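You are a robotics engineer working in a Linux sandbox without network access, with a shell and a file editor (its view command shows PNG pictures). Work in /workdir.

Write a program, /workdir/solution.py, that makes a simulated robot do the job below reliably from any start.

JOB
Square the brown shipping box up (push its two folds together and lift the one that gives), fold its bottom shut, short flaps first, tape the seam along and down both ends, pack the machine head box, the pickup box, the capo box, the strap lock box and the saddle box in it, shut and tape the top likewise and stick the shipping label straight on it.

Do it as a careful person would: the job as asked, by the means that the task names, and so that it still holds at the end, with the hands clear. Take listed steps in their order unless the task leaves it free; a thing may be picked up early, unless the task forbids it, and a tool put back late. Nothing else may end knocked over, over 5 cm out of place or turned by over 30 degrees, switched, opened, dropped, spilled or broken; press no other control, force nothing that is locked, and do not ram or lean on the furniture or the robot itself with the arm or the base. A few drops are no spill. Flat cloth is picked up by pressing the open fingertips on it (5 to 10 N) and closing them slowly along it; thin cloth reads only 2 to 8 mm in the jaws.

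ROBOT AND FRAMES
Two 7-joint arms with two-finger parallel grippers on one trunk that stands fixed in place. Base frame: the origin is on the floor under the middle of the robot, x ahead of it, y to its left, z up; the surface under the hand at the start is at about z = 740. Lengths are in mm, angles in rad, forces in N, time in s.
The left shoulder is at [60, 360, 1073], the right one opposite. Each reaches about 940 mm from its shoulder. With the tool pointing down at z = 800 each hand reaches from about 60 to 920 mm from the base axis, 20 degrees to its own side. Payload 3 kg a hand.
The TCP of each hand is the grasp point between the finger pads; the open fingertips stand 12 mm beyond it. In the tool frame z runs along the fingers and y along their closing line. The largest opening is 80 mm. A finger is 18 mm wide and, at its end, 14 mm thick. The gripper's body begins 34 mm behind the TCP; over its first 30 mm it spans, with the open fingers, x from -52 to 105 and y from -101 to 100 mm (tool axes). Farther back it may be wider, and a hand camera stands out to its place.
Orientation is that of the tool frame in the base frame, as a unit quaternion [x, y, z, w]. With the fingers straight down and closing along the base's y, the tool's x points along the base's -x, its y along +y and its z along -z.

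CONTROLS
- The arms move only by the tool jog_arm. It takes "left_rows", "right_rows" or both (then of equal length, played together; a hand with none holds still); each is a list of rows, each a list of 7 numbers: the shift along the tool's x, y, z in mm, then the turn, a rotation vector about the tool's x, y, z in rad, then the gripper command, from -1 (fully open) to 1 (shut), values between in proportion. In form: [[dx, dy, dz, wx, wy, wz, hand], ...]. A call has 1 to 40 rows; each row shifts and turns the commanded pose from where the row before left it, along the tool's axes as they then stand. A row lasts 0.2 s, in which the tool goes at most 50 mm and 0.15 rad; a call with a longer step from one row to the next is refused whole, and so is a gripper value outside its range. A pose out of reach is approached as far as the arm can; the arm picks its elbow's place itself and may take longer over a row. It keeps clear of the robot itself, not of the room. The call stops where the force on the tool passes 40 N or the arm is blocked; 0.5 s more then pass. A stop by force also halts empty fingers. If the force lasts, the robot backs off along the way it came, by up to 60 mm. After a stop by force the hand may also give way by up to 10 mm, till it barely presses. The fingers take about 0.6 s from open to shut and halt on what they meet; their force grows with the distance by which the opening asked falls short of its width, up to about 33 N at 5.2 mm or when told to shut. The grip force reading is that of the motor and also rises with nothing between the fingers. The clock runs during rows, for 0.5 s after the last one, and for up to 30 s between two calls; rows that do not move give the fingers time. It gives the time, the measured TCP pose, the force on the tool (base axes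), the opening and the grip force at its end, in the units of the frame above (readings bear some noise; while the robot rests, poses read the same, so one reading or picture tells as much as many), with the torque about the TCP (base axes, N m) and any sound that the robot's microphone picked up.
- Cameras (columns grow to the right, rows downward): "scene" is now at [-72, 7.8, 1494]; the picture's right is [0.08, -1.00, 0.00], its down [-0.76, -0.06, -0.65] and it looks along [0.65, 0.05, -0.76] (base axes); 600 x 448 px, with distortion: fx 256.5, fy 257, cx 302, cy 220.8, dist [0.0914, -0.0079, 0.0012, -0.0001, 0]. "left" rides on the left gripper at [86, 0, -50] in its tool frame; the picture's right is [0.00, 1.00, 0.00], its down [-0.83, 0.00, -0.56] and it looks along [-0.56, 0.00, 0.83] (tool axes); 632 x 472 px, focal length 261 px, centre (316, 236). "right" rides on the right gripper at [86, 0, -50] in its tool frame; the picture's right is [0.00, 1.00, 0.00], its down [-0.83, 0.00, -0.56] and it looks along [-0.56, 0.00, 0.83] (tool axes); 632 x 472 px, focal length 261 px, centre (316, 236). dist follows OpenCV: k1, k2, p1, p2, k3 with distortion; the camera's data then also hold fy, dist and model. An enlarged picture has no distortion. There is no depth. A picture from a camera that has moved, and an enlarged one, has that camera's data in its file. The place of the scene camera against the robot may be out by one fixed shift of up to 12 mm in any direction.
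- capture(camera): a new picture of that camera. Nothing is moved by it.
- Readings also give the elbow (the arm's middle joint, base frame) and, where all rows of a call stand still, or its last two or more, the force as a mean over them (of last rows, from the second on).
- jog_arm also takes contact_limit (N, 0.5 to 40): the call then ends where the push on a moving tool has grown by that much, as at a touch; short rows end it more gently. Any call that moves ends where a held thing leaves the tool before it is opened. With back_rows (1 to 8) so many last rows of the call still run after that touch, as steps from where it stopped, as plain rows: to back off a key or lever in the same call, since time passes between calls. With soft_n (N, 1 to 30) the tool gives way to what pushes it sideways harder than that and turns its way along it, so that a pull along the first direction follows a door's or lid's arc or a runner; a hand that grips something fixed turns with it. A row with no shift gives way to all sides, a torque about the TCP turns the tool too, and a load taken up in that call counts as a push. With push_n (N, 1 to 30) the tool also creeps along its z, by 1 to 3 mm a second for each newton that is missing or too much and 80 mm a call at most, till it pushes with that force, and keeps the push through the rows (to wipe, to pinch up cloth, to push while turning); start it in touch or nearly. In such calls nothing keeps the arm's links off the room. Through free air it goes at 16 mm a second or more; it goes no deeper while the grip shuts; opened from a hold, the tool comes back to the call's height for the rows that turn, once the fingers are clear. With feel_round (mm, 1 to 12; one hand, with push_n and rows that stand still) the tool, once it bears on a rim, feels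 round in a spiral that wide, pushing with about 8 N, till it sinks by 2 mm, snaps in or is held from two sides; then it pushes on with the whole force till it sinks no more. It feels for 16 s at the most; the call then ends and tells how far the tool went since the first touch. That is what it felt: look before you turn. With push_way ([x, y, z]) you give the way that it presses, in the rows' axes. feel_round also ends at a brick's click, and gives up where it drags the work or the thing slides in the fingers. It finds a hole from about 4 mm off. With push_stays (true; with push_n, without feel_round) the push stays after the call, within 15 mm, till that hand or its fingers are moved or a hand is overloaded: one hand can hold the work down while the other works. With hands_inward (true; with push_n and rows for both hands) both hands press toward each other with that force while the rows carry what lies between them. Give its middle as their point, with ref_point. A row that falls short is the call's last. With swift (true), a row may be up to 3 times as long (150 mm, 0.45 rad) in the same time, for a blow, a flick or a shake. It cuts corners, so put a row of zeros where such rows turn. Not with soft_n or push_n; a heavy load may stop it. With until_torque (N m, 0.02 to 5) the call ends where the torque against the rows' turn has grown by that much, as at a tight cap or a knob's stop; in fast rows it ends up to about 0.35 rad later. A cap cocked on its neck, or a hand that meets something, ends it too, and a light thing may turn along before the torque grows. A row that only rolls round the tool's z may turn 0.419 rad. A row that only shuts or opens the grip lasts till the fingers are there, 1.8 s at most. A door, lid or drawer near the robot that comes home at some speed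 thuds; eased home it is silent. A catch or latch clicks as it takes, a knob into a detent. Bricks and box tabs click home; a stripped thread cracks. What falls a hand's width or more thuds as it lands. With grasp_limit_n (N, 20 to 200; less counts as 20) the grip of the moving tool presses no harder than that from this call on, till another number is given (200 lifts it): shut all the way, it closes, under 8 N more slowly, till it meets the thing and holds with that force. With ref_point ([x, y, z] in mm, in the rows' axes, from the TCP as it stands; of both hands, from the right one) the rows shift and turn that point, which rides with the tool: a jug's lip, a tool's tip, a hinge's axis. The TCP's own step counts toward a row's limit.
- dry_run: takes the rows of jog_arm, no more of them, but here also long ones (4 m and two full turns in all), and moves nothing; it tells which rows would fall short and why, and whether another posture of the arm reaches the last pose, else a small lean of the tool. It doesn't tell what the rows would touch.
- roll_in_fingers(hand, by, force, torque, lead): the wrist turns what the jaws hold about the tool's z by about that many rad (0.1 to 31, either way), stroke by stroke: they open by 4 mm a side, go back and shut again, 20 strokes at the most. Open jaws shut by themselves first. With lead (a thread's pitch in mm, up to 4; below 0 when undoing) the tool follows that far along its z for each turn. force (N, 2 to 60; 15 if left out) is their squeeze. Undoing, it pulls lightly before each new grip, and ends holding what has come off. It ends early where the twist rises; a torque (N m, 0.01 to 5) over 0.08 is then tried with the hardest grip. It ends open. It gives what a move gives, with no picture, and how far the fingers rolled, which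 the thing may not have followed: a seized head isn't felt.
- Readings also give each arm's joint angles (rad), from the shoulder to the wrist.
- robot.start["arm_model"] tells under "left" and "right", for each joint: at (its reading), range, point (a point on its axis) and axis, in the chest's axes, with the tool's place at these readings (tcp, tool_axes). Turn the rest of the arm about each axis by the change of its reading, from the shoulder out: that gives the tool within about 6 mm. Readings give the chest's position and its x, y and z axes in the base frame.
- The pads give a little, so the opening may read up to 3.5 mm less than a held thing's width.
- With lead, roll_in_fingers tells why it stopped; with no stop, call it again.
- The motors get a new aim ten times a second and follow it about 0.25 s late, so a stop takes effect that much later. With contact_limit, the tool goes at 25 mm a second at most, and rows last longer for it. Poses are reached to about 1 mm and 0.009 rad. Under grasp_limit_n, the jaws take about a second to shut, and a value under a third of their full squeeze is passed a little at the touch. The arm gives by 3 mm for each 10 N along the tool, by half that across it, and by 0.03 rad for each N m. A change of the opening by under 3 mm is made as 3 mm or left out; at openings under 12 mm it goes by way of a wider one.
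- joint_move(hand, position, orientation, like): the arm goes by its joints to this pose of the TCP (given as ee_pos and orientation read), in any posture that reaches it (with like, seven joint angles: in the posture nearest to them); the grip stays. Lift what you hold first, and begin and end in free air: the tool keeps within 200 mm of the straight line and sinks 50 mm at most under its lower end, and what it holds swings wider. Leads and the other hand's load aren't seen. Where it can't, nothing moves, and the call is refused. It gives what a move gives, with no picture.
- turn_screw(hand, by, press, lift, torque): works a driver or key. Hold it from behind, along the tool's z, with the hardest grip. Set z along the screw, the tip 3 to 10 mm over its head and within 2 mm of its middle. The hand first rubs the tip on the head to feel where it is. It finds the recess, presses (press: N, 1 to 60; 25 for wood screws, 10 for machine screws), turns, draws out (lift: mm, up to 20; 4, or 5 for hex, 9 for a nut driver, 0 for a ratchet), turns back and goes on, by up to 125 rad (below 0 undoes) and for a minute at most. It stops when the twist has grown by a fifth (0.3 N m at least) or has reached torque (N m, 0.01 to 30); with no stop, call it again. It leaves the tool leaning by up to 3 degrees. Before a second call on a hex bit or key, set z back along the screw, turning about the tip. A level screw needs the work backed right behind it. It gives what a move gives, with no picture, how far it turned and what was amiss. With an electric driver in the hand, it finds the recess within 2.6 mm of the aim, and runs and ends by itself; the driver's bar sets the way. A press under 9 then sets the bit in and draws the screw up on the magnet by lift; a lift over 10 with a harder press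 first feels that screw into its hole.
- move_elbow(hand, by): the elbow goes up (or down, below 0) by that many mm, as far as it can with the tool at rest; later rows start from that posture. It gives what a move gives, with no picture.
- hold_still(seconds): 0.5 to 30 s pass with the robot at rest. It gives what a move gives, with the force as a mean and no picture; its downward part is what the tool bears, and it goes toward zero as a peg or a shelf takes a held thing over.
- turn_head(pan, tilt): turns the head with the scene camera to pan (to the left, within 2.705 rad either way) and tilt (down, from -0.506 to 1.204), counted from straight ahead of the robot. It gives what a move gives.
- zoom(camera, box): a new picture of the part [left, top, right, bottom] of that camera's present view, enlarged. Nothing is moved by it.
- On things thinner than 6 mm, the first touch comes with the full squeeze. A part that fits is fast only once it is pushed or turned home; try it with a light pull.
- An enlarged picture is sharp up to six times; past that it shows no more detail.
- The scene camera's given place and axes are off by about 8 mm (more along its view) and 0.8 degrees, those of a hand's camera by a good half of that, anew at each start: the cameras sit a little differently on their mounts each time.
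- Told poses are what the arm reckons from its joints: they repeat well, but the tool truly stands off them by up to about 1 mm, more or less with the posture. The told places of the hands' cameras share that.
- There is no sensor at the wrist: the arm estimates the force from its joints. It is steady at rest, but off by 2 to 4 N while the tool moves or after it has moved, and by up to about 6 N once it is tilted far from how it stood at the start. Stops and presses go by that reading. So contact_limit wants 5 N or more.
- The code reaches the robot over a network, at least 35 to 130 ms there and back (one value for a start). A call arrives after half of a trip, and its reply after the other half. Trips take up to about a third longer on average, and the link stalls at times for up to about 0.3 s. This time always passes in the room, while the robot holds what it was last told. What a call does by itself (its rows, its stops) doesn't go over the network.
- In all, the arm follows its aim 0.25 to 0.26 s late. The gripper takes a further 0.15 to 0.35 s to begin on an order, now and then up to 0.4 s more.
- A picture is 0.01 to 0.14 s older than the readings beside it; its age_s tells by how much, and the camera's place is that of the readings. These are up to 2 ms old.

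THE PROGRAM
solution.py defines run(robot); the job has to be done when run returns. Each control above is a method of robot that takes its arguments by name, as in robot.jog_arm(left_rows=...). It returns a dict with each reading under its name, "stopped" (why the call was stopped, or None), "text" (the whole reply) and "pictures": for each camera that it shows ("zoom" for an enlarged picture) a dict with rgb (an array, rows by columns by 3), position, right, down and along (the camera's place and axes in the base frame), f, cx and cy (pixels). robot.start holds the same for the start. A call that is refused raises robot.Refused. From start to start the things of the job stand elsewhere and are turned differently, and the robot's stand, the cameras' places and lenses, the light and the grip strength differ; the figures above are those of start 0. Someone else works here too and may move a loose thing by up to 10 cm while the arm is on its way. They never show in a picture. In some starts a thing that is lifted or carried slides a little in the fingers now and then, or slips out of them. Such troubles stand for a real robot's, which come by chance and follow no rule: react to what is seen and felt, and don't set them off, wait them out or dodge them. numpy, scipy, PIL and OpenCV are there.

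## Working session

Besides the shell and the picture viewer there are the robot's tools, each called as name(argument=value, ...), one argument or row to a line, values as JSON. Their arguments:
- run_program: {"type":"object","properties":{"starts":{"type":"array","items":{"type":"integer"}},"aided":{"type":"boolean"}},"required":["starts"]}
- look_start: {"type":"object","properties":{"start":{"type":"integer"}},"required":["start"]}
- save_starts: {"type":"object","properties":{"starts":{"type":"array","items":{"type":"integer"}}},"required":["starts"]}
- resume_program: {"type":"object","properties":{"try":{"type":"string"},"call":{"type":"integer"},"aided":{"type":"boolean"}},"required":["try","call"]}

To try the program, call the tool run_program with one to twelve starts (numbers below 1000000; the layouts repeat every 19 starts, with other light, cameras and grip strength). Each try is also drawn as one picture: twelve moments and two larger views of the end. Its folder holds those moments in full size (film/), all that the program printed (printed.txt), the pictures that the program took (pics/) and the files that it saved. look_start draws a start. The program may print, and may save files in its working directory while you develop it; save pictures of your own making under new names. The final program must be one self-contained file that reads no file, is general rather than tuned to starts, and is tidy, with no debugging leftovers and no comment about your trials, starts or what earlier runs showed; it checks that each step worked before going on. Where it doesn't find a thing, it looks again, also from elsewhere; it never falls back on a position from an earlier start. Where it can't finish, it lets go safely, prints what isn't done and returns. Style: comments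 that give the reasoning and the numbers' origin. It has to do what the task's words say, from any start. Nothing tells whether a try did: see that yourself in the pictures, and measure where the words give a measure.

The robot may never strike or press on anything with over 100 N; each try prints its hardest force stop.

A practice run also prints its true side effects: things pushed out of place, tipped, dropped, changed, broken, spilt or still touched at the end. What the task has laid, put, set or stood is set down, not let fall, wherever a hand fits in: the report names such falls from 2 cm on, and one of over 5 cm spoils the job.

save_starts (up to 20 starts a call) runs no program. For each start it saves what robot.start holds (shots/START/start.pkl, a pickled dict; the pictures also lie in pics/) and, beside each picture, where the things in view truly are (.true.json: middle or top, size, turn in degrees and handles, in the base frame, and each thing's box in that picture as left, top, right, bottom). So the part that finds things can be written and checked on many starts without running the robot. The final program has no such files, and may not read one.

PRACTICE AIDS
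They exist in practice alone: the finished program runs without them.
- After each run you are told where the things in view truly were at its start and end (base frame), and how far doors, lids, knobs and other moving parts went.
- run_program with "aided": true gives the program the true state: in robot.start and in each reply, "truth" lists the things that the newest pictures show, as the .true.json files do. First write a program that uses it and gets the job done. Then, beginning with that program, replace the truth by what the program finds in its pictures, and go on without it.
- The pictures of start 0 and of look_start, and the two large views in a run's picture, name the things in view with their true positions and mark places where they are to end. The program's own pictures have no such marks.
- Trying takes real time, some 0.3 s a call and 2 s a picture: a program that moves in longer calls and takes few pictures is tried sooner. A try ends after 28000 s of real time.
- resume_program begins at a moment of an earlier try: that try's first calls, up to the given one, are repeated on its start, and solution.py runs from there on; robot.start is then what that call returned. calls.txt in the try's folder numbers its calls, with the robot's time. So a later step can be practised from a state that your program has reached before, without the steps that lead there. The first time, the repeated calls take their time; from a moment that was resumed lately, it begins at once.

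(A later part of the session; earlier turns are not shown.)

```bash
cd /workdir; ls; ls runs/042_start6 runs/042_start6/pics | head -50; tail -20 runs/042_start6/calls.txt
```

```text
__pycache__
dev
mk.sh
pics
runs
shots
solution.py
src
start0
runs/042_start6:
calls.txt
film
film.png
pics
printed.txt
solution.py

runs/042_start6/pics:
298_scene.json
298_scene.png
314_scene.json
314_scene.png
315_zoom.json
315_zoom.png
316_scene.json
316_scene.png
241 355.8 s jog_arm
242 356.8 s hold_still
243 356.9 s capture
244 358.9 s jog_arm
245 361.6 s joint_move
246 364.2 s joint_move
247 366.3 s joint_move
248 367.7 s joint_move
249 370.3 s joint_move
250 372.0 s joint_move
251 373.8 s jog_arm
252 375.1 s jog_arm
253 376.2 s hold_still
254 378.5 s jog_arm
255 380.1 s jog_arm
256 382.3 s joint_move
257 384.5 s joint_move
258 384.6 s capture
259 384.6 s zoom
260 384.7 s capture
```

```bash
cd /workdir; cat src/a_geom.py src/b_arm.py src/c_rig.py
```

```text
"""Erect a shipping carton, tape it, pack five small boxes in it, close it and label it.

Lengths are in mm and angles in degrees, except joint angles and the robot's rows (rad).
A pose is a pair (position, rotation matrix) in the base frame.
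"""
import math

import cv2
import numpy as np
from scipy.optimize import least_squares
from scipy.spatial.transform import Rotation

X, Y, Z = np.eye(3)
HANDS = ("left", "right")


class Failed(Exception):
    """A step did not work out; the text says what was seen or felt."""


# ---------------------------------------------------------------- geometry

def unit(v):
    v = np.asarray(v, float)
    return v / np.linalg.norm(v)


def sin(deg):
    return math.sin(math.radians(deg))


def cos(deg):
    return math.cos(math.radians(deg))


def wrap(deg, period=360.0):
    return (deg + period / 2) % period - period / 2


def heading(v):
    return math.degrees(math.atan2(v[1], v[0]))


def rot(axis, deg):
    return Rotation.from_rotvec(unit(axis) * math.radians(deg)).as_matrix()


def frame(z, x):
    """The rotation whose z axis is z and whose x axis comes nearest to x."""
    z = unit(z)
    x = unit(np.asarray(x, float) - z * np.dot(x, z))
    return np.column_stack([x, np.cross(z, x), z])


def turn_between(R0, R1):
    """The turn from R0 to R1 as a rotation vector in R0's axes (rad)."""
    return Rotation.from_matrix(R0.T @ R1).as_rotvec()


def compose(a, b):
    return a[0] + a[1] @ b[0], a[1] @ b[1]


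def inverse(a):
    return -a[1].T @ a[0], a[1].T


def place(pose, points):
    """Points given in a pose's frame, in the base frame."""
    return np.asarray(points, float) @ pose[1].T + pose[0]


def local(pose, points):
    return (np.asarray(points, float) - pose[0]) @ pose[1]


def shifted(pose, by):
    return pose[0] + by, pose[1]


def tool_at(point, R, feature):
    """The tool pose that brings a point of the hand (tool axes) to a point of the room."""
    return np.asarray(point, float) - R @ np.asarray(feature, float), R


def between(a, b, share):
    turn = Rotation.from_rotvec(turn_between(a[1], b[1]) * share).as_matrix()
    return a[0] + (b[0] - a[0]) * share, a[1] @ turn


def densify(paths, step, turn):
    """Cuts the legs of equally long paths into pieces of at most step mm and turn rad.

    Returns the poses after each piece, and for each the index of the waypoint it leads to.
    """
    out, legs = {hand: [] for hand in paths}, []
    for k in range(1, len(next(iter(paths.values())))):
        n = max(max(np.linalg.norm(p[k][0] - p[k - 1][0]) / step,
                    np.linalg.norm(turn_between(p[k - 1][1], p[k][1])) / turn) for p in paths.values())
        n = max(1, math.ceil(n - 1e-6))
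        legs += [k] * n
        for hand, p in paths.items():
            out[hand] += [between(p[k - 1], p[k], (i + 1) / n) for i in range(n)]
    return out, legs


def steps(a, b, size):
    """Values from a to b, both included, at most size apart."""
    return np.linspace(a, b, max(1, math.ceil(abs(b - a) / size)) + 1)


# ---------------------------------------------------------------- the arms' model and posture planning

# The hand in tool axes. The fingertips are 12 beyond the TCP and 18 wide; the body is a bar of
# 38 x 200; a block sits on its -x side, and the camera on a stalk on its +x side.
TIP, FINGER_HALF_WIDTH, FINGER_THICK = 12.0, 9.0, 14.0
HAND_BALLS = ([(0, y, z, 25) for y in (-80, -48, -16, 16, 48, 80) for z in (-57, -86)]
              + [(-36, 0, -56, 22), (-36, 0, -76, 22), (93, 0, -64, 21), (58, 0, -79, 12)])
FINGER_BALLS = [(0, y, z, 14) for y in (-47, -20, 20, 47) for z in (0, -22)]
JOINT_MARGIN = 0.12   # rad; nearer to a limit the controller leaves the least-motion rule
ARM_GAP = 15.0        # what the arms are to keep from the room and from each other


class Arm:
    """Kinematics of one arm for many postures at once, and its shape as a set of balls."""

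    def __init__(self, model, chest):
        self.at = np.array(model["at"])
        self.low, self.high = np.array(model["range"]).T
        self.points = np.array(model["point"]) + chest
        self.axes = np.array([unit(a) for a in model["axis"]])
        self.tool = (np.array(model["tcp"]) + chest,
                     Rotation.from_matrix(np.array(model["tool_axes"]).T).as_matrix())
        self.cross = np.array([np.cross(np.eye(3), a) for a in self.axes])
        shoulder, upper, elbow, wrist = self.points[[0, 2, 3, 4]]
        fore = self.axes[4] * np.sign(self.axes[4] @ (wrist - elbow))
        links = [(0, shoulder - 150 * Z, 75), (0, shoulder - 270 * Z, 90),
                 (1, shoulder + 0.45 * (upper - shoulder), 65), (2, shoulder + 0.8 * (upper - shoulder), 65),
                 (3, wrist - 300 * fore, 65), (4, wrist - 215 * fore, 62), (5, wrist, 56),
                 (5, place(self.tool, [0, 0, -232]), 52), (5, place(self.tool, [0, 0, -185]), 50),
                 (6, place(self.tool, [0, 0, -135]), 47)]
        for side in (-1, 1):   # the joints' drums, and the forearm's bridge, taken on both sides
            links += [(1, shoulder + 70 * side * self.axes[1], 66), (2, elbow + 55 * side * self.axes[3], 60),
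                      (4, wrist - 125 * fore + 60 * side * self.axes[5], 48),
                      (4, wrist + 62 * side * self.axes[5], 58), (6, place(self.tool, [0, 68 * side, -130]), 26)]
        self.links = sorted(links, key=lambda ball: ball[0])
        self.load = []   # balls (tool axes) round what the hand holds

    def frames(self, Q):
        """Each link's motion from the model's posture, as turns (n, 7, 3, 3) and shifts (n, 7, 3)."""
        angle = (Q - self.at)[..., None, None]
        own = np.eye(3) + np.sin(angle) * self.cross + (1 - np.cos(angle)) * (self.cross @ self.cross)
        own_shift = self.points - np.einsum("njab,jb->nja", own, self.points)
        turns, shifts = own.copy(), own_shift.copy()
        for j in range(1, 7):
            turns[:, j] = turns[:, j - 1] @ own[:, j]
            shifts[:, j] = shifts[:, j - 1] + np.einsum("nab,nb->na", turns[:, j - 1], own_shift[:, j])
        return turns, shifts

    def pose(self, q):
        turns, shifts = self.frames(np.asarray(q)[None])
        return compose((shifts[0, 6], turns[0, 6]), self.tool)

    def step_to(self, Q, pose, damping=1e-5):
        """One least-motion step of the postures Q towards a pose; also how far off they were."""
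        turns, shifts = self.frames(Q)
        p, R = turns[:, 6] @ self.tool[0] + shifts[:, 6], turns[:, 6] @ self.tool[1]
        axes = np.einsum("njab,jb->nja", turns, self.axes)
        points = np.einsum("njab,jb->nja", turns, self.points) + shifts
        Jt = np.concatenate([np.cross(axes, p[:, None] - points) / 1000, axes], axis=2)
        error = np.hstack([(pose[0] - p) / 1000, Rotation.from_matrix(pose[1] @ R.transpose(0, 2, 1)).as_rotvec()])
        dq = (Jt @ np.linalg.solve(Jt.transpose(0, 2, 1) @ Jt + damping * np.eye(6), error[..., None]))[..., 0]
        dq *= np.minimum(1, 0.5 / (np.abs(dq).max(axis=1, keepdims=True) + 1e-9))
        return Q + dq, np.linalg.norm(error, axis=1)

    def postures(self, pose, near, rng):
        """A spread of postures that reach a pose, those found from the posture near first."""
        Q = np.vstack([near, near + rng.normal(0, 0.5, (30, 7)), rng.uniform(self.low, self.high, (130, 7))])
        for _ in range(45):
            Q, off = self.step_to(np.clip(Q, self.low + JOINT_MARGIN, self.high - JOINT_MARGIN), pose, 1e-3)
        found = []
        for q in Q[off < 2e-3]:
            if all(np.abs(q - other).max() > 0.12 for other in found):
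                found.append(q)
        return np.array(found).reshape(-1, 7)

    def follow(self, Q, poses):
        """The postures (n, t, 7) in which the controller would take the tool through the poses.

        Also gives each one's reserve: under 0 it meets a joint's limit or a singular posture.
        """
        track, reserve = [], np.full(len(Q), 9.0)
        for pose in poses:
            before = Q
            for _ in range(3):
                Q, off = self.step_to(Q, pose)
            margin = np.minimum(Q - self.low, self.high - Q).min(axis=1)
            reserve = np.minimum.reduce([reserve, margin / JOINT_MARGIN - 1, (2e-3 - off) * 2e3,
                                         (0.42 - np.abs(Q - before).max(axis=1)) * 8, (Q[:, 3] - 0.6) * 4])
            track.append(Q)
        return np.stack(track, axis=1), reserve

    def balls(self, Q, fingers=True):
        """Centres (n, k, 3), radii and link numbers of the arm's balls; 7 is the hand, 8 its end."""
        rows = self.links + [(7, place(self.tool, b[:3]), b[3]) for b in HAND_BALLS]
        if fingers:
            rows += [(8, place(self.tool, b[:3]), b[3]) for b in FINGER_BALLS + self.load]
        link = np.array([row[0] for row in rows])
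        turns, shifts = self.frames(Q)
        own = np.minimum(link, 6)
        centres = np.einsum("nkab,kb->nka", turns[:, own], np.array([row[1] for row in rows])) + shifts[:, own]
        return centres, np.array([row[2] for row in rows], float), link


def ball_gap(a, ra, b, rb):
    """The least gap between two sets of balls, for each of n moments."""
    square = ((a * a).sum(-1)[:, :, None] + (b * b).sum(-1)[:, None] - 2 * a @ b.transpose(0, 2, 1))
    return (np.sqrt(np.maximum(square, 0)) - ra[:, None] - rb).min(axis=(1, 2))


class Room:
    """What the arms must keep clear of: the bench's top, the wall at the left, and boxes round things."""

    def __init__(self):
        self.top = 740.0
        self.wall = (np.array([0.0, 520.0, 0.0]), -Y)   # a point and the normal; cautious until it is seen
        self.things = {}                               # name: (pose, half sizes)

    def gaps(self, centres, radii, skip=()):
        gap = np.minimum(centres[..., 2] - self.top, (centres - self.wall[0]) @ self.wall[1])
        for name, (pose, half) in self.things.items():
            if name not in skip:
                out = np.abs(local(pose, centres)) - half
                gap = np.minimum(gap, np.linalg.norm(np.maximum(out, 0), axis=-1) + np.minimum(out.max(-1), 0))
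        return gap - radii


class Planner:
    """Picks postures for tool paths, and finds free ways from one posture to another."""

    def __init__(self, start, room):
        chest = np.array(start["chest position"])
        self.arms = {hand: Arm(start["arm_model"][hand], chest) for hand in HANDS}
        self.room = room
        self.rng = np.random.default_rng(0)

    def clearance(self, hand, Q, touch=None):
        """How far the postures Q keep from the room and from the arm's own base and upper arm.

        With touch (names of things), the hand is at work: its path is laid out by the step
        itself, so the fingers, and the hand against those things, are left out.
        """
        centres, radii, link = self.arms[hand].balls(Q, fingers=touch is None)
        arm, end = (link >= 2) & (link < 7), link >= 7
        gap = self.room.gaps(centres[:, arm], radii[arm]).min(axis=1)
        own = ball_gap(centres[:, link >= 5], radii[link >= 5], centres[:, link <= 1], radii[link <= 1])
        folded = ball_gap(centres[:, end], radii[end], centres[:, (link == 2) | (link == 3)],
                          radii[(link == 2) | (link == 3)])
        # The hand's balls are generous by a few mm and its place is known exactly: it may come nearer.
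        near = self.room.gaps(centres[:, end], radii[end], touch or ()).min(axis=1)
        return np.minimum.reduce([gap, own, folded, near + (0 if touch is None else ARM_GAP)])

    def mutual(self, left, right, fingers=True):
        a, ra, _ = self.arms["left"].balls(left, fingers)
        b, rb, _ = self.arms["right"].balls(right, fingers)
        return ball_gap(a, ra, b, rb)

    def guard(self, hand, now, poses):
        """Refuses a move that would take the arm's links into the wall or the bench.

        At a joint's limit the controller swings the elbow in a way that cannot be foreseen.
        """
        arm = self.arms[hand]
        track = np.vstack([now, arm.follow(now[None], poses)[0][0]])
        margins = np.minimum(track - arm.low, arm.high - track).min(axis=1)
        if margins.min() < min(0.02, margins[0] - 0.01):
            raise Failed(f"the {hand} arm would meet a joint's limit")
        centres, radii, link = arm.balls(track)
        links = (link >= 2) & (link < 7)
        gaps = self.room.gaps(centres[:, links], radii[links], self.room.things).min(axis=1)
        if gaps.min() < min(0, gaps[0] - 2):
            raise Failed(f"the {hand} arm would touch the wall or the bench")

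    def tracks(self, hand, poses, now, touch, stay=False):
        """The usable ways to play the poses as (worth, track), best first; with stay, from now alone."""
        arm = self.arms[hand]
        Q = now[None] if stay else arm.postures(poses[0], now, self.rng)
        if not len(Q):
            return []
        tracks, reserve = arm.follow(Q, poses)
        found = []
        for track, spare in zip(tracks, reserve):
            if spare > -0.5:
                spare = min(spare, self.clearance(hand, track, touch).min() / ARM_GAP - 1, 1.5)
                found.append((spare - 0.08 * np.abs(track[0] - now).sum(), spare, track))
        return sorted((f for f in found if f[1] > -0.5), key=lambda f: -f[0])

    def choose(self, paths, now, touch, stay=()):
        """Postures for the hands' paths, played together: (reserve, {hand: track}), or (-9, None)."""
        dense, _ = densify({hand: [p[0]] + list(p) for hand, p in paths.items()}, 30, 0.12)
        count = len(next(iter(dense.values())))
        most = 60 if len(paths) - len(stay) < 2 else 12
        options = {hand: self.tracks(hand, dense[hand], now[hand], touch, hand in stay)[:most] if hand in paths
                   else [(9, 9, np.tile(now[hand], (count, 1)))] for hand in HANDS}
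        best = (-99, -9, None)
        for worth_l, spare_l, left in options["left"]:
            for worth_r, spare_r, right in options["right"]:
                if min(worth_l, worth_r) > best[0]:
                    spare = min(spare_l, spare_r, self.mutual(left, right, False).min() / ARM_GAP - 1)
                    worth = spare + min(worth_l - spare_l, worth_r - spare_r)
                    if spare > -0.5 and worth > best[0]:
                        best = (worth, spare, {"left": left, "right": right})
        return best[1:]

    def way(self, hand, now, goal):
        """Joint waypoints from the present posture to the goal, clear of everything, or None."""
        arm, other = self.arms[hand], now["left" if hand == "right" else "right"]

        def gaps(Q):
            pair = (Q, other[None]) if hand == "left" else (other[None], Q)
            return np.minimum(self.clearance(hand, Q), self.mutual(*pair))

        ends = np.array([now[hand], goal])
        end_gaps = gaps(ends) - 3

        def free(a, b):
            # Near its ends the way may be as tight as they are; elsewhere it keeps a wide berth.
            Q = np.linspace(a, b, 2 + int(np.abs(b - a).sum() / 0.06))
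            need = (end_gaps + 40 * np.abs(Q[:, None] - ends).max(axis=2)).min(axis=1)
            return bool(np.all(gaps(Q) >= np.minimum(need, 2 * ARM_GAP)))

        if free(*ends):
            return [goal]
        trees = [([ends[0]], [-1]), ([ends[1]], [-1])]
        for k in range(2500):   # two trees of free postures grow until they see each other
            (nodes, parents), (far_nodes, far_parents) = trees[k % 2], trees[1 - k % 2]
            aim = ends[0] + (ends[1] - ends[0]) * self.rng.random() + self.rng.normal(0, 0.4 + k / 1500, 7)
            aim = np.clip(aim, arm.low + JOINT_MARGIN, arm.high - JOINT_MARGIN)
            i = int(np.argmin(np.linalg.norm(np.array(nodes) - aim, axis=1)))
            new = nodes[i] + (aim - nodes[i]) * min(1, 0.8 / np.linalg.norm(aim - nodes[i]))
            if not free(nodes[i], new):
                continue
            nodes.append(new)
            parents.append(i)
            j = int(np.argmin(np.linalg.norm(np.array(far_nodes) - new, axis=1)))
            if free(new, far_nodes[j]):
                halves = [self.branch(nodes, parents, len(nodes) - 1), self.branch(far_nodes, far_parents, j)]
                chain = halves[k % 2][::-1] + halves[1 - k % 2]
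                short, i = [], 0
                while i < len(chain) - 1:
                    i = next(j for j in range(len(chain) - 1, i, -1) if j == i + 1 or free(chain[i], chain[j]))
                    short.append(chain[i])
                return short
        return None

    @staticmethod
    def branch(nodes, parents, i):
        chain = []
        while i >= 0:
            chain.append(nodes[i])
            i = parents[i]
        return chain


# ---------------------------------------------------------------- driving the robot

ROW_STEP, ROW_TURN = 45.0, 0.14   # a little under the limits of a row
PARKED = {"left": np.array([0.1, -1.1, 0.0, 2.65, 0.0, 1.55, 0.1]),
          "right": np.array([-0.5, -1.1, 0.0, 2.65, 0.0, 1.55, -0.5])}


class Rig:
    """Moves the hands along poses in the base frame and keeps the latest readings."""

    def __init__(self, robot):
        self.robot, self.reply = robot, robot.start
        self.room = Room()
        self.planner = Planner(robot.start, self.room)
        # Rows count from the commanded pose, which under load is not the measured one.
        self.aim = {hand: self.pose(hand) for hand in HANDS}
        self.jaws = {hand: self.opening(hand) for hand in HANDS}

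    def pose(self, hand):
        return (np.array(self.reply[hand + "_ee_pos"], float),
                Rotation.from_quat(self.reply[hand + "_orientation"]).as_matrix())

    def force(self, hand):
        return np.array(self.reply[hand + "_contact_force"], float)

    def opening(self, hand):
        return float(self.reply[hand + "_grip_width"])

    def joints(self):
        return {hand: np.array(self.reply[hand + "_joint angles"], float) for hand in HANDS}

    def play(self, rows, **options):
        """Plays rows {hand: rows}, 40 to a call; returns why it stopped, or None."""
        for i in range(0, len(next(iter(rows.values()))), 40):
            self.reply = self.robot.jog_arm(**{hand + "_rows": r[i:i + 40] for hand, r in rows.items()}, **options)
            if self.reply["stopped"]:
                break
        return self.reply["stopped"]

    def move(self, paths, step=ROW_STEP, turn=ROW_TURN, jaws=None, may_stop=False, **options):
        """Takes the hands through their waypoints {hand: poses}, with the openings jaws {hand: mm}."""
        self.jaws.update(jaws or {})
        dense, _ = densify({hand: [self.aim[hand]] + list(p) for hand, p in paths.items()}, step, turn)
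        rows = {}
        for hand, poses in dense.items():
            self.planner.guard(hand, self.joints()[hand], poses)
            grip = float(np.clip(1 - self.jaws[hand] / 40, -1, 1))
            rows[hand] = [[*map(float, a[1].T @ (b[0] - a[0])), *map(float, turn_between(a[1], b[1])), grip]
                          for a, b in zip([self.aim[hand]] + poses, poses)]
        stopped = self.play(rows, **options)
        for hand, poses in dense.items():
            off = np.linalg.norm(poses[-1][0] - self.pose(hand)[0])
            askew = np.linalg.norm(turn_between(poses[-1][1], self.pose(hand)[1]))
            if not stopped and (off > 20 or askew > 0.15):   # more than the arm gives under 40 N
                stopped = f"the {hand} hand fell short by {off:.0f} mm and {askew:.2f} rad"
        for hand, poses in dense.items():
            self.aim[hand] = self.pose(hand) if stopped else poses[-1]
        if stopped and not may_stop:
            raise Failed(stopped)
        return stopped

    def grip(self, jaws, **options):
        """Sets the openings {hand: mm} with the tools at rest, and waits for the fingers."""
        self.move({hand: [self.aim[hand]] * 3 for hand in jaws}, jaws=jaws, may_stop=True, **options)

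    def rest(self, seconds=0.5):
        """Waits; the forces then read as a mean."""
        self.reply = self.robot.hold_still(seconds=seconds)

    def swing(self, hand, goal, pose):
        """Goes by the joints, through free air, into the posture goal, which reaches pose."""
        arm = self.planner.arms[hand]
        for _ in range(4):
            way = self.planner.way(hand, self.joints(), goal)
            if way is None:
                break
            chain = [self.joints()[hand]]
            for q in way:   # short legs, so that the robot's own way is the one that was checked
                chain += list(np.linspace(chain[-1], q, 2 + int(np.abs(q - chain[-1])[:6].max() / 1.0))[1:])
            try:
                for q in chain[1:]:
                    p, R = pose if q is chain[-1] else arm.pose(q)
                    self.reply = self.robot.joint_move(
                        hand=hand, position=p.tolist(), orientation=Rotation.from_matrix(R).as_quat().tolist(),
                        like=q.tolist())
                    self.aim[hand] = self.pose(hand) if self.reply["stopped"] else (p, R)
                    if self.reply["stopped"]:
                        raise Failed(self.reply["stopped"])
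                return
            except self.robot.Refused:
                continue
        raise Failed(f"no free way for the {hand} arm")

    def park(self, hand):
        """Folds an idle arm back over its own base, out of the other's way and the head camera's."""
        if np.abs(self.joints()[hand] - PARKED[hand]).max() > 0.25:
            self.swing(hand, PARKED[hand], self.planner.arms[hand].pose(PARKED[hand]))

    def ready(self, paths, touch=(), stay=()):
        """Brings the hands to the first poses of their paths, in postures that serve for all the rest."""
        _, tracks = self.planner.choose(paths, self.joints(), touch, stay)
        if tracks is None:
            raise Failed("no posture serves for the " + " and ".join(paths) + " hand's path")
        self.enter(paths, tracks, stay)

    def enter(self, paths, tracks, stay=()):
        hands = [hand for hand in paths if hand not in stay]
        if len(hands) == 2:   # the arm whose goal is not in the other's way goes first
            now = self.joints()
            if (self.planner.mutual(tracks["left"][:1], now["right"][None])
                    < self.planner.mutual(now["left"][None], tracks["right"][:1])):
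                hands = ["right", "left"]
        for hand in hands:
            self.swing(hand, tracks[hand][0], paths[hand][0])
```

```bash
cd /workdir; cat dev/dbg.py dev/common.py dev/e20.py dev/off.py mk.sh dev/last.sh
```

```text
# ---- development helpers
import json, time
np.set_printoptions(precision=1, suppress=True, linewidth=170)
def tr(r, name):
    for t in r.get('truth', []):
        if t['name'] == name: return t
def boxstate(r):
    out = []
    for t in r.get('truth', []):
        n = t['name']
        if n == 'brown shipping box': out.append('BOX %s y%s t%s' % (t['centre'], t['yaw'], t['tilt']))
        elif n.startswith('brown shipping box ') and 'now' in t and 'back wall' not in n and abs(t['now']) > 2.5: out.append(''.join(w[0] for w in n.split()[3:]) + ':%g' % t['now'])
    return ' '.join(sorted(out))
def show(g, tag='', hands=HANDS, box=True):
    r = g.reply
    print('%5.0f %-10s' % (r['clock'], tag), ' | '.join('%s %s F%s w%.1f' % (h[0], np.round(g.pose(h)[0]).astype(int), g.force(h), r[h + '_grip_width']) for h in hands), boxstate(r) if box else '')
class Spy:
    """prints what the replies say beyond the readings"""
    def __init__(s, robot): s.robot = robot; s.start = robot.start; s.Refused = robot.Refused; s.n = 0
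    def __getattr__(s, name):
        f = getattr(s.robot, name)
        def call(**kw):
            try: r = f(**kw)
            except s.Refused as e:
                print('   REFUSED', name, str(e)[:300]); raise
            s.n += 1; s.last = r
            if 'clock' in r:
                extra = [l for l in r['text'].split('\n') if not (l.split(':')[0] in r and l.startswith(('left', 'right', 'clock', 'chest', 'head', 'stops so far')))]
                if extra: print('   NOTE #%d' % s.n, name, extra)
                if name == 'joint_move':
                    d = np.abs(np.array(r[kw['hand'] + '_joint angles']) - kw['like']).max()
                    if d > 0.08: print('   posture off by %.2f' % d)
            return r
        return call
def cap(g, cam):
    r = g.robot.capture(camera=cam); g.reply = dict(g.reply, truth=r.get('truth', []))
    return r['pictures'][cam]
def project0(pic, P):
    d = np.atleast_2d(np.asarray(P, float)) - pic['position']
    z = d @ pic['along']; x = d @ pic['right'] / z; y = d @ pic['down'] / z
    k = 1 + (x*x + y*y) * pic['dist'][0] if pic.get('dist') is not None else 1
    return np.column_stack([pic['cx'] + pic['f'] * x * k, pic['cy'] + pic.get('fy', pic['f']) * y * k])
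def zoom_at(g, cam, pic, P, half):
    u, v = project0(pic, P)[0]; H, W = pic['rgb'].shape[:2]
    u = np.clip(u, half, W - half); v = np.clip(v, half * .75, H - half * .75)
    return g.robot.zoom(camera=cam, box=[int(b) for b in (u - half, v - half * .75, u + half, v + half * .75)])['pictures']['zoom']
def eye_pose(eye, target, up):
    a = unit(np.asarray(target, float) - eye)
    R = frame(a, up) @ frame([-0.56, 0, 0.83], X).T
    return tool_at(eye, R, [86., 0, -50])
def room_from_truth(g, things):
    for t in things:
        if 'size' in t and 'centre' in t and 'shipping box' not in t['name'].replace('shipping box leaflet', ''):
            g.room.things[t['name']] = ((np.array(t['centre'], float), rot(Z, t['yaw'])), np.array(t['size']) / 2.)
import pickle, os
def resumed(robot, start=6, wall=545.):
    s0 = pickle.load(open('/workdir/shots/%d/start.pkl' % start, 'rb'))
    sp = Spy(robot); sp.start = dict(robot.start)
    for k in ('arm_model', 'chest position'): sp.start.setdefault(k, s0[k])
    g = Rig(sp); g.room.wall = (np.array([0, wall, 0]), -Y)
    for h in HANDS:
        if robot.start[h + '_finger_force'] > 8: g.jaws[h] = 0
    room_from_truth(g, json.load(open('/workdir/shots/%d/pics/000_scene.true.json' % start))['things'])
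    return g
def look(g, hand, eye, target, ups=(X, -X, Y, -Y), half=None):
    best = None
    for up in ups:
        a = unit(np.asarray(target, float) - eye)
        if abs(a @ up) > 0.95: continue
        pose = eye_pose(np.asarray(eye, float), target, up)
        spare, tracks = g.planner.choose({hand: [pose]}, g.joints(), None)
        if tracks is not None:
            w = spare - 0.2 * np.abs(tracks[hand][0] - g.joints()[hand]).sum()
            if best is None or w > best[0]: best = (w, pose, tracks)
    if best is None: print('no view', eye); return
    g.enter({hand: [best[1]]}, best[2]); pic = cap(g, hand)
    if half: return zoom_at(g, hand, pic, target, half)
    return pic
def why(g, paths, touch=(), stay=()):
    P = g.planner; now = g.joints()
    dense, legs = densify({h: [p[0]] + list(p) for h, p in paths.items()}, 30, 0.12)
    best = {}
    for h in paths:
        arm = P.arms[h]; Q = now[h][None] if h in stay else arm.postures(dense[h][0], now[h], P.rng)
        if not len(Q): print('   why', h, 'first pose unreachable'); continue
        T, res = arm.follow(Q, dense[h])
        cl = np.array([P.clearance(h, t, touch).min() for t in T])
        for i in np.argsort(-np.minimum(res, cl / ARM_GAP - 1))[:2]:
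            t = T[i]; c, r, link = arm.balls(t, touch is None); k = int(np.argmin(P.clearance(h, t, touch)))
            parts = {'top': (c[k, :, 2] - g.room.top - r)[link >= 2].min(), 'wall': ((c[k] - g.room.wall[0]) @ g.room.wall[1] - r)[link >= 2].min()}
            for n, (pose, half) in g.room.things.items():
                out = np.abs(local(pose, c[k])) - half; gp = np.linalg.norm(np.maximum(out, 0), axis=-1) + np.minimum(out.max(-1), 0) - r
                gp = gp[(link >= 2) & ((link < 7) | (n not in (touch or ())))]; parts[n] = gp.min()
            n = min(parts, key=parts.get); m = np.minimum(t - arm.low, arm.high - t); j = np.unravel_index(m.argmin(), m.shape)
            print('   why', h, 'reserve %.1f (joint %d margin %.2f at wp %d) clearance %.0f at wp %d, nearest %s %.0f' % (res[i], j[1] + 1, m.min(), legs[j[0]] - 1, cl[i], legs[k] - 1, n, parts[n]), np.round(t[0], 1))
            best.setdefault(h, t)
    n = len(legs); pair = [best.get(h, np.tile(now[h], (n, 1))) for h in HANDS]
    m = P.mutual(*pair, False); print('   why mutual %.0f at wp %d' % (m.min(), legs[int(m.argmin())] - 1))
_ready = Rig.ready
def ready_why(g, paths, touch=(), stay=()):
    try: _ready(g, paths, touch, stay)
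    except Failed as e:
        if 'no posture' in str(e): why(g, paths, touch, stay)
        raise
Rig.ready = ready_why
ROLLER = np.array([-188.5, -33, -4])
GUNLOAD = [(-188, -33, -4, 30), (-83, 26, -4, 60), (-140, -10, -4, 35), (50, 0, -4, 20), (95, 0, -4, 20)]
def boxpose(g, top=1013):
    cap(g, 'scene')
    a, b = (np.array(tr(g.reply, 'brown shipping box %s bottom flap' % k)['pivot']) for k in ('front', 'back'))
    M = (a + b) / 2 * [1, 1, 0]; ax = np.array(tr(g.reply, 'brown shipping box front bottom flap')['axis']) * [1, 1, 0]
    u = unit(ax) * np.sign(ax[0]); v = np.cross(Z, u)
    carton(g, M, u, top); print('box', M, heading(u)); return M, u, v
def carton(g, M, u, top):
    g.room.things['carton'] = ((M + (740 + top) / 2 * Z, frame(Z, u)), np.array([119, 90, (top - 740) / 2]))
def gunpose(p, u, beta):
    """roller centre at p, travel -u; beta = nose ahead of the handle"""
    t, n = -u, -Z
    gx = cos(beta) * n + sin(beta) * t; gy = -cos(beta) * t + sin(beta) * n
    return tool_at(p, np.column_stack([-gx, gy, np.cross(-gx, gy)]), ROLLER)
GRIP = {'pose': None}
def set_grip(g, x, z, pitch, flip=False):
    """tool pose in the gun frame (origin at roller centre)"""
    R = rot(Y, -pitch) @ frame(-Z, X if flip else -X)
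    GRIP['pose'] = (np.array([x - 141.5, 33., z - 769.]), R)
    inv = inverse(GRIP['pose'])
    g.planner.arms['right'].load = [(*place(inv, np.array(c) - [141.5, -50.5, 0]), r) for c, r in (((141.5, -50.5, 0), 30), ((36, 8.5, 0), 62), ((95, -25, 0), 38), ((-95, -17.5, 0), 20), ((-140, -17.5, 0), 20))]
    return inv[0]
def gunpose(p, u, beta):
    t, n = -u, -Z
    gx = cos(beta) * n + sin(beta) * t; gy = -cos(beta) * t + sin(beta) * n
    return compose((np.asarray(p, float), np.column_stack([gx, gy, np.cross(gx, gy)])), GRIP['pose'])
def run(robot):
    g = resumed(robot); del g.room.things['red tape gun']; M, u, v = boxpose(g, 932)
    RO = set_grip(g, -50.5, 765, 19)
    g.move({'left': [shifted(g.pose('left'), 50 * Z)]}, step=8); g.park('left')
    G = (np.array([548, -216, 769.]), rot(Z, 2)); G = (place(G, [141.5, -50.5, 0]), G[1])
    put = compose(G, GRIP['pose']); path = [shifted(put, 120 * Z), shifted(put, 10 * Z), shifted(put, 0 * Z)]
    g.ready({'right': path}); g.move({'right': path[1:2]}, step=20); g.move({'right': path[2:]}, step=3); g.rest(); show(g, 'gun down', box=False)
    g.grip({'right': 50}); g.move({'right': [shifted(put, 100 * Z)]}, step=20); g.planner.arms['right'].load = []
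    g.room.things['gun'] = ((np.array([548, -216, 769.]), rot(Z, 2)), np.array([154, 63, 29.]))
    g.park('right'); sc = cap(g, 'scene'); zoom_at(g, 'scene', sc, M + 880 * Z, 50); print(tr(g.reply, 'red tape gun'))
    M, u, v = boxpose(g, 932)
    for sense in (1, -1):
        def clamp(side, roll, gap, z, pitch, C=M):
            o = side * v; T = rot(v, sense * roll); pt = pitch * cos(roll) * abs(cos(roll))
            R = T @ frame(-cos(pt) * o - sin(pt) * Z, -Z)
            return C + z * Z + (89.6 + gap + 12 * cos(pt) + 9 * abs(sin(pt))) * o + 12 * sin(pt) * (T @ Z), R
        P = lambda seq: {'left': [clamp(1, *s) for s in seq], 'right': [clamp(-1, *s) for s in seq]}
        seq = [(0, 30, 930, 20), (0, 15, 855, 20), (0, -3, 855, 20), (0, -3, 930, 20)] + [(a, -3, 930, 20) for a in range(15, 181, 15)] + [(180, -3, 815.6, 20), (180, 15, 815.6, 20), (180, 30, 950, 20)]
        spare, tracks = g.planner.choose(P(seq), g.joints(), ['carton']); print(sense, spare)
        if tracks is not None: break
        why(g, P(seq), ['carton'])
    g.enter(P(seq), tracks)
    g.move(P(seq[1:2]), jaws={'left': 80, 'right': 80}); g.move(P(seq[2:3]), step=4); g.rest(); show(g, 'clamped')
    g.move(P(seq[3:4]), step=15); cap(g, 'scene'); show(g, 'up')
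    g.move(P(seq[4:10])); g.rest(); cap(g, 'scene'); show(g, '90')
    g.move(P(seq[10:16])); g.rest(); cap(g, 'scene'); show(g, '180'); print(tr(g.reply, 'brown shipping box'))
    g.move(P(seq[16:17]), step=10); g.rest(); show(g, 'down')
    g.move(P(seq[17:]), step=10); cap(g, 'scene'); show(g, 'free')
    for t in g.reply['truth']:
        if 'shipping box' in t['name']: print({k: t[k] for k in t if k not in ('box',)})
import pickle, json, time, sys
for f in ('src/a_geom.py', 'src/b_arm.py', 'src/c_rig.py', 'dev/dbg.py', 'dev/common.py'): exec(open('/workdir/' + f).read())
class Fake:
    def __init__(s, n): s.start = pickle.load(open('/workdir/shots/%d/start.pkl' % n, 'rb'))
def offline(n=6, things=False):
    g = Rig(Fake(n)); g.room.wall = (np.array([0, 545., 0]), -Y)
    if things: room_from_truth(g, json.load(open('/workdir/shots/%d/pics/000_scene.true.json' % n))['things'])
    return g
#!/bin/bash
cd /workdir; cat src/*.py dev/dbg.py "$@" > solution.py; python3 -m py_compile solution.py; date
#!/bin/bash
# last.sh N cols scale [pattern]: montage of the last N pictures of the latest run
d=$(ls -d /workdir/runs/* | tail -n 1); python3 /workdir/dev/mont.py /tmp/m.png $2 $3 $(ls $d/pics/*${4}*.png | sort -V | tail -n $1)
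```

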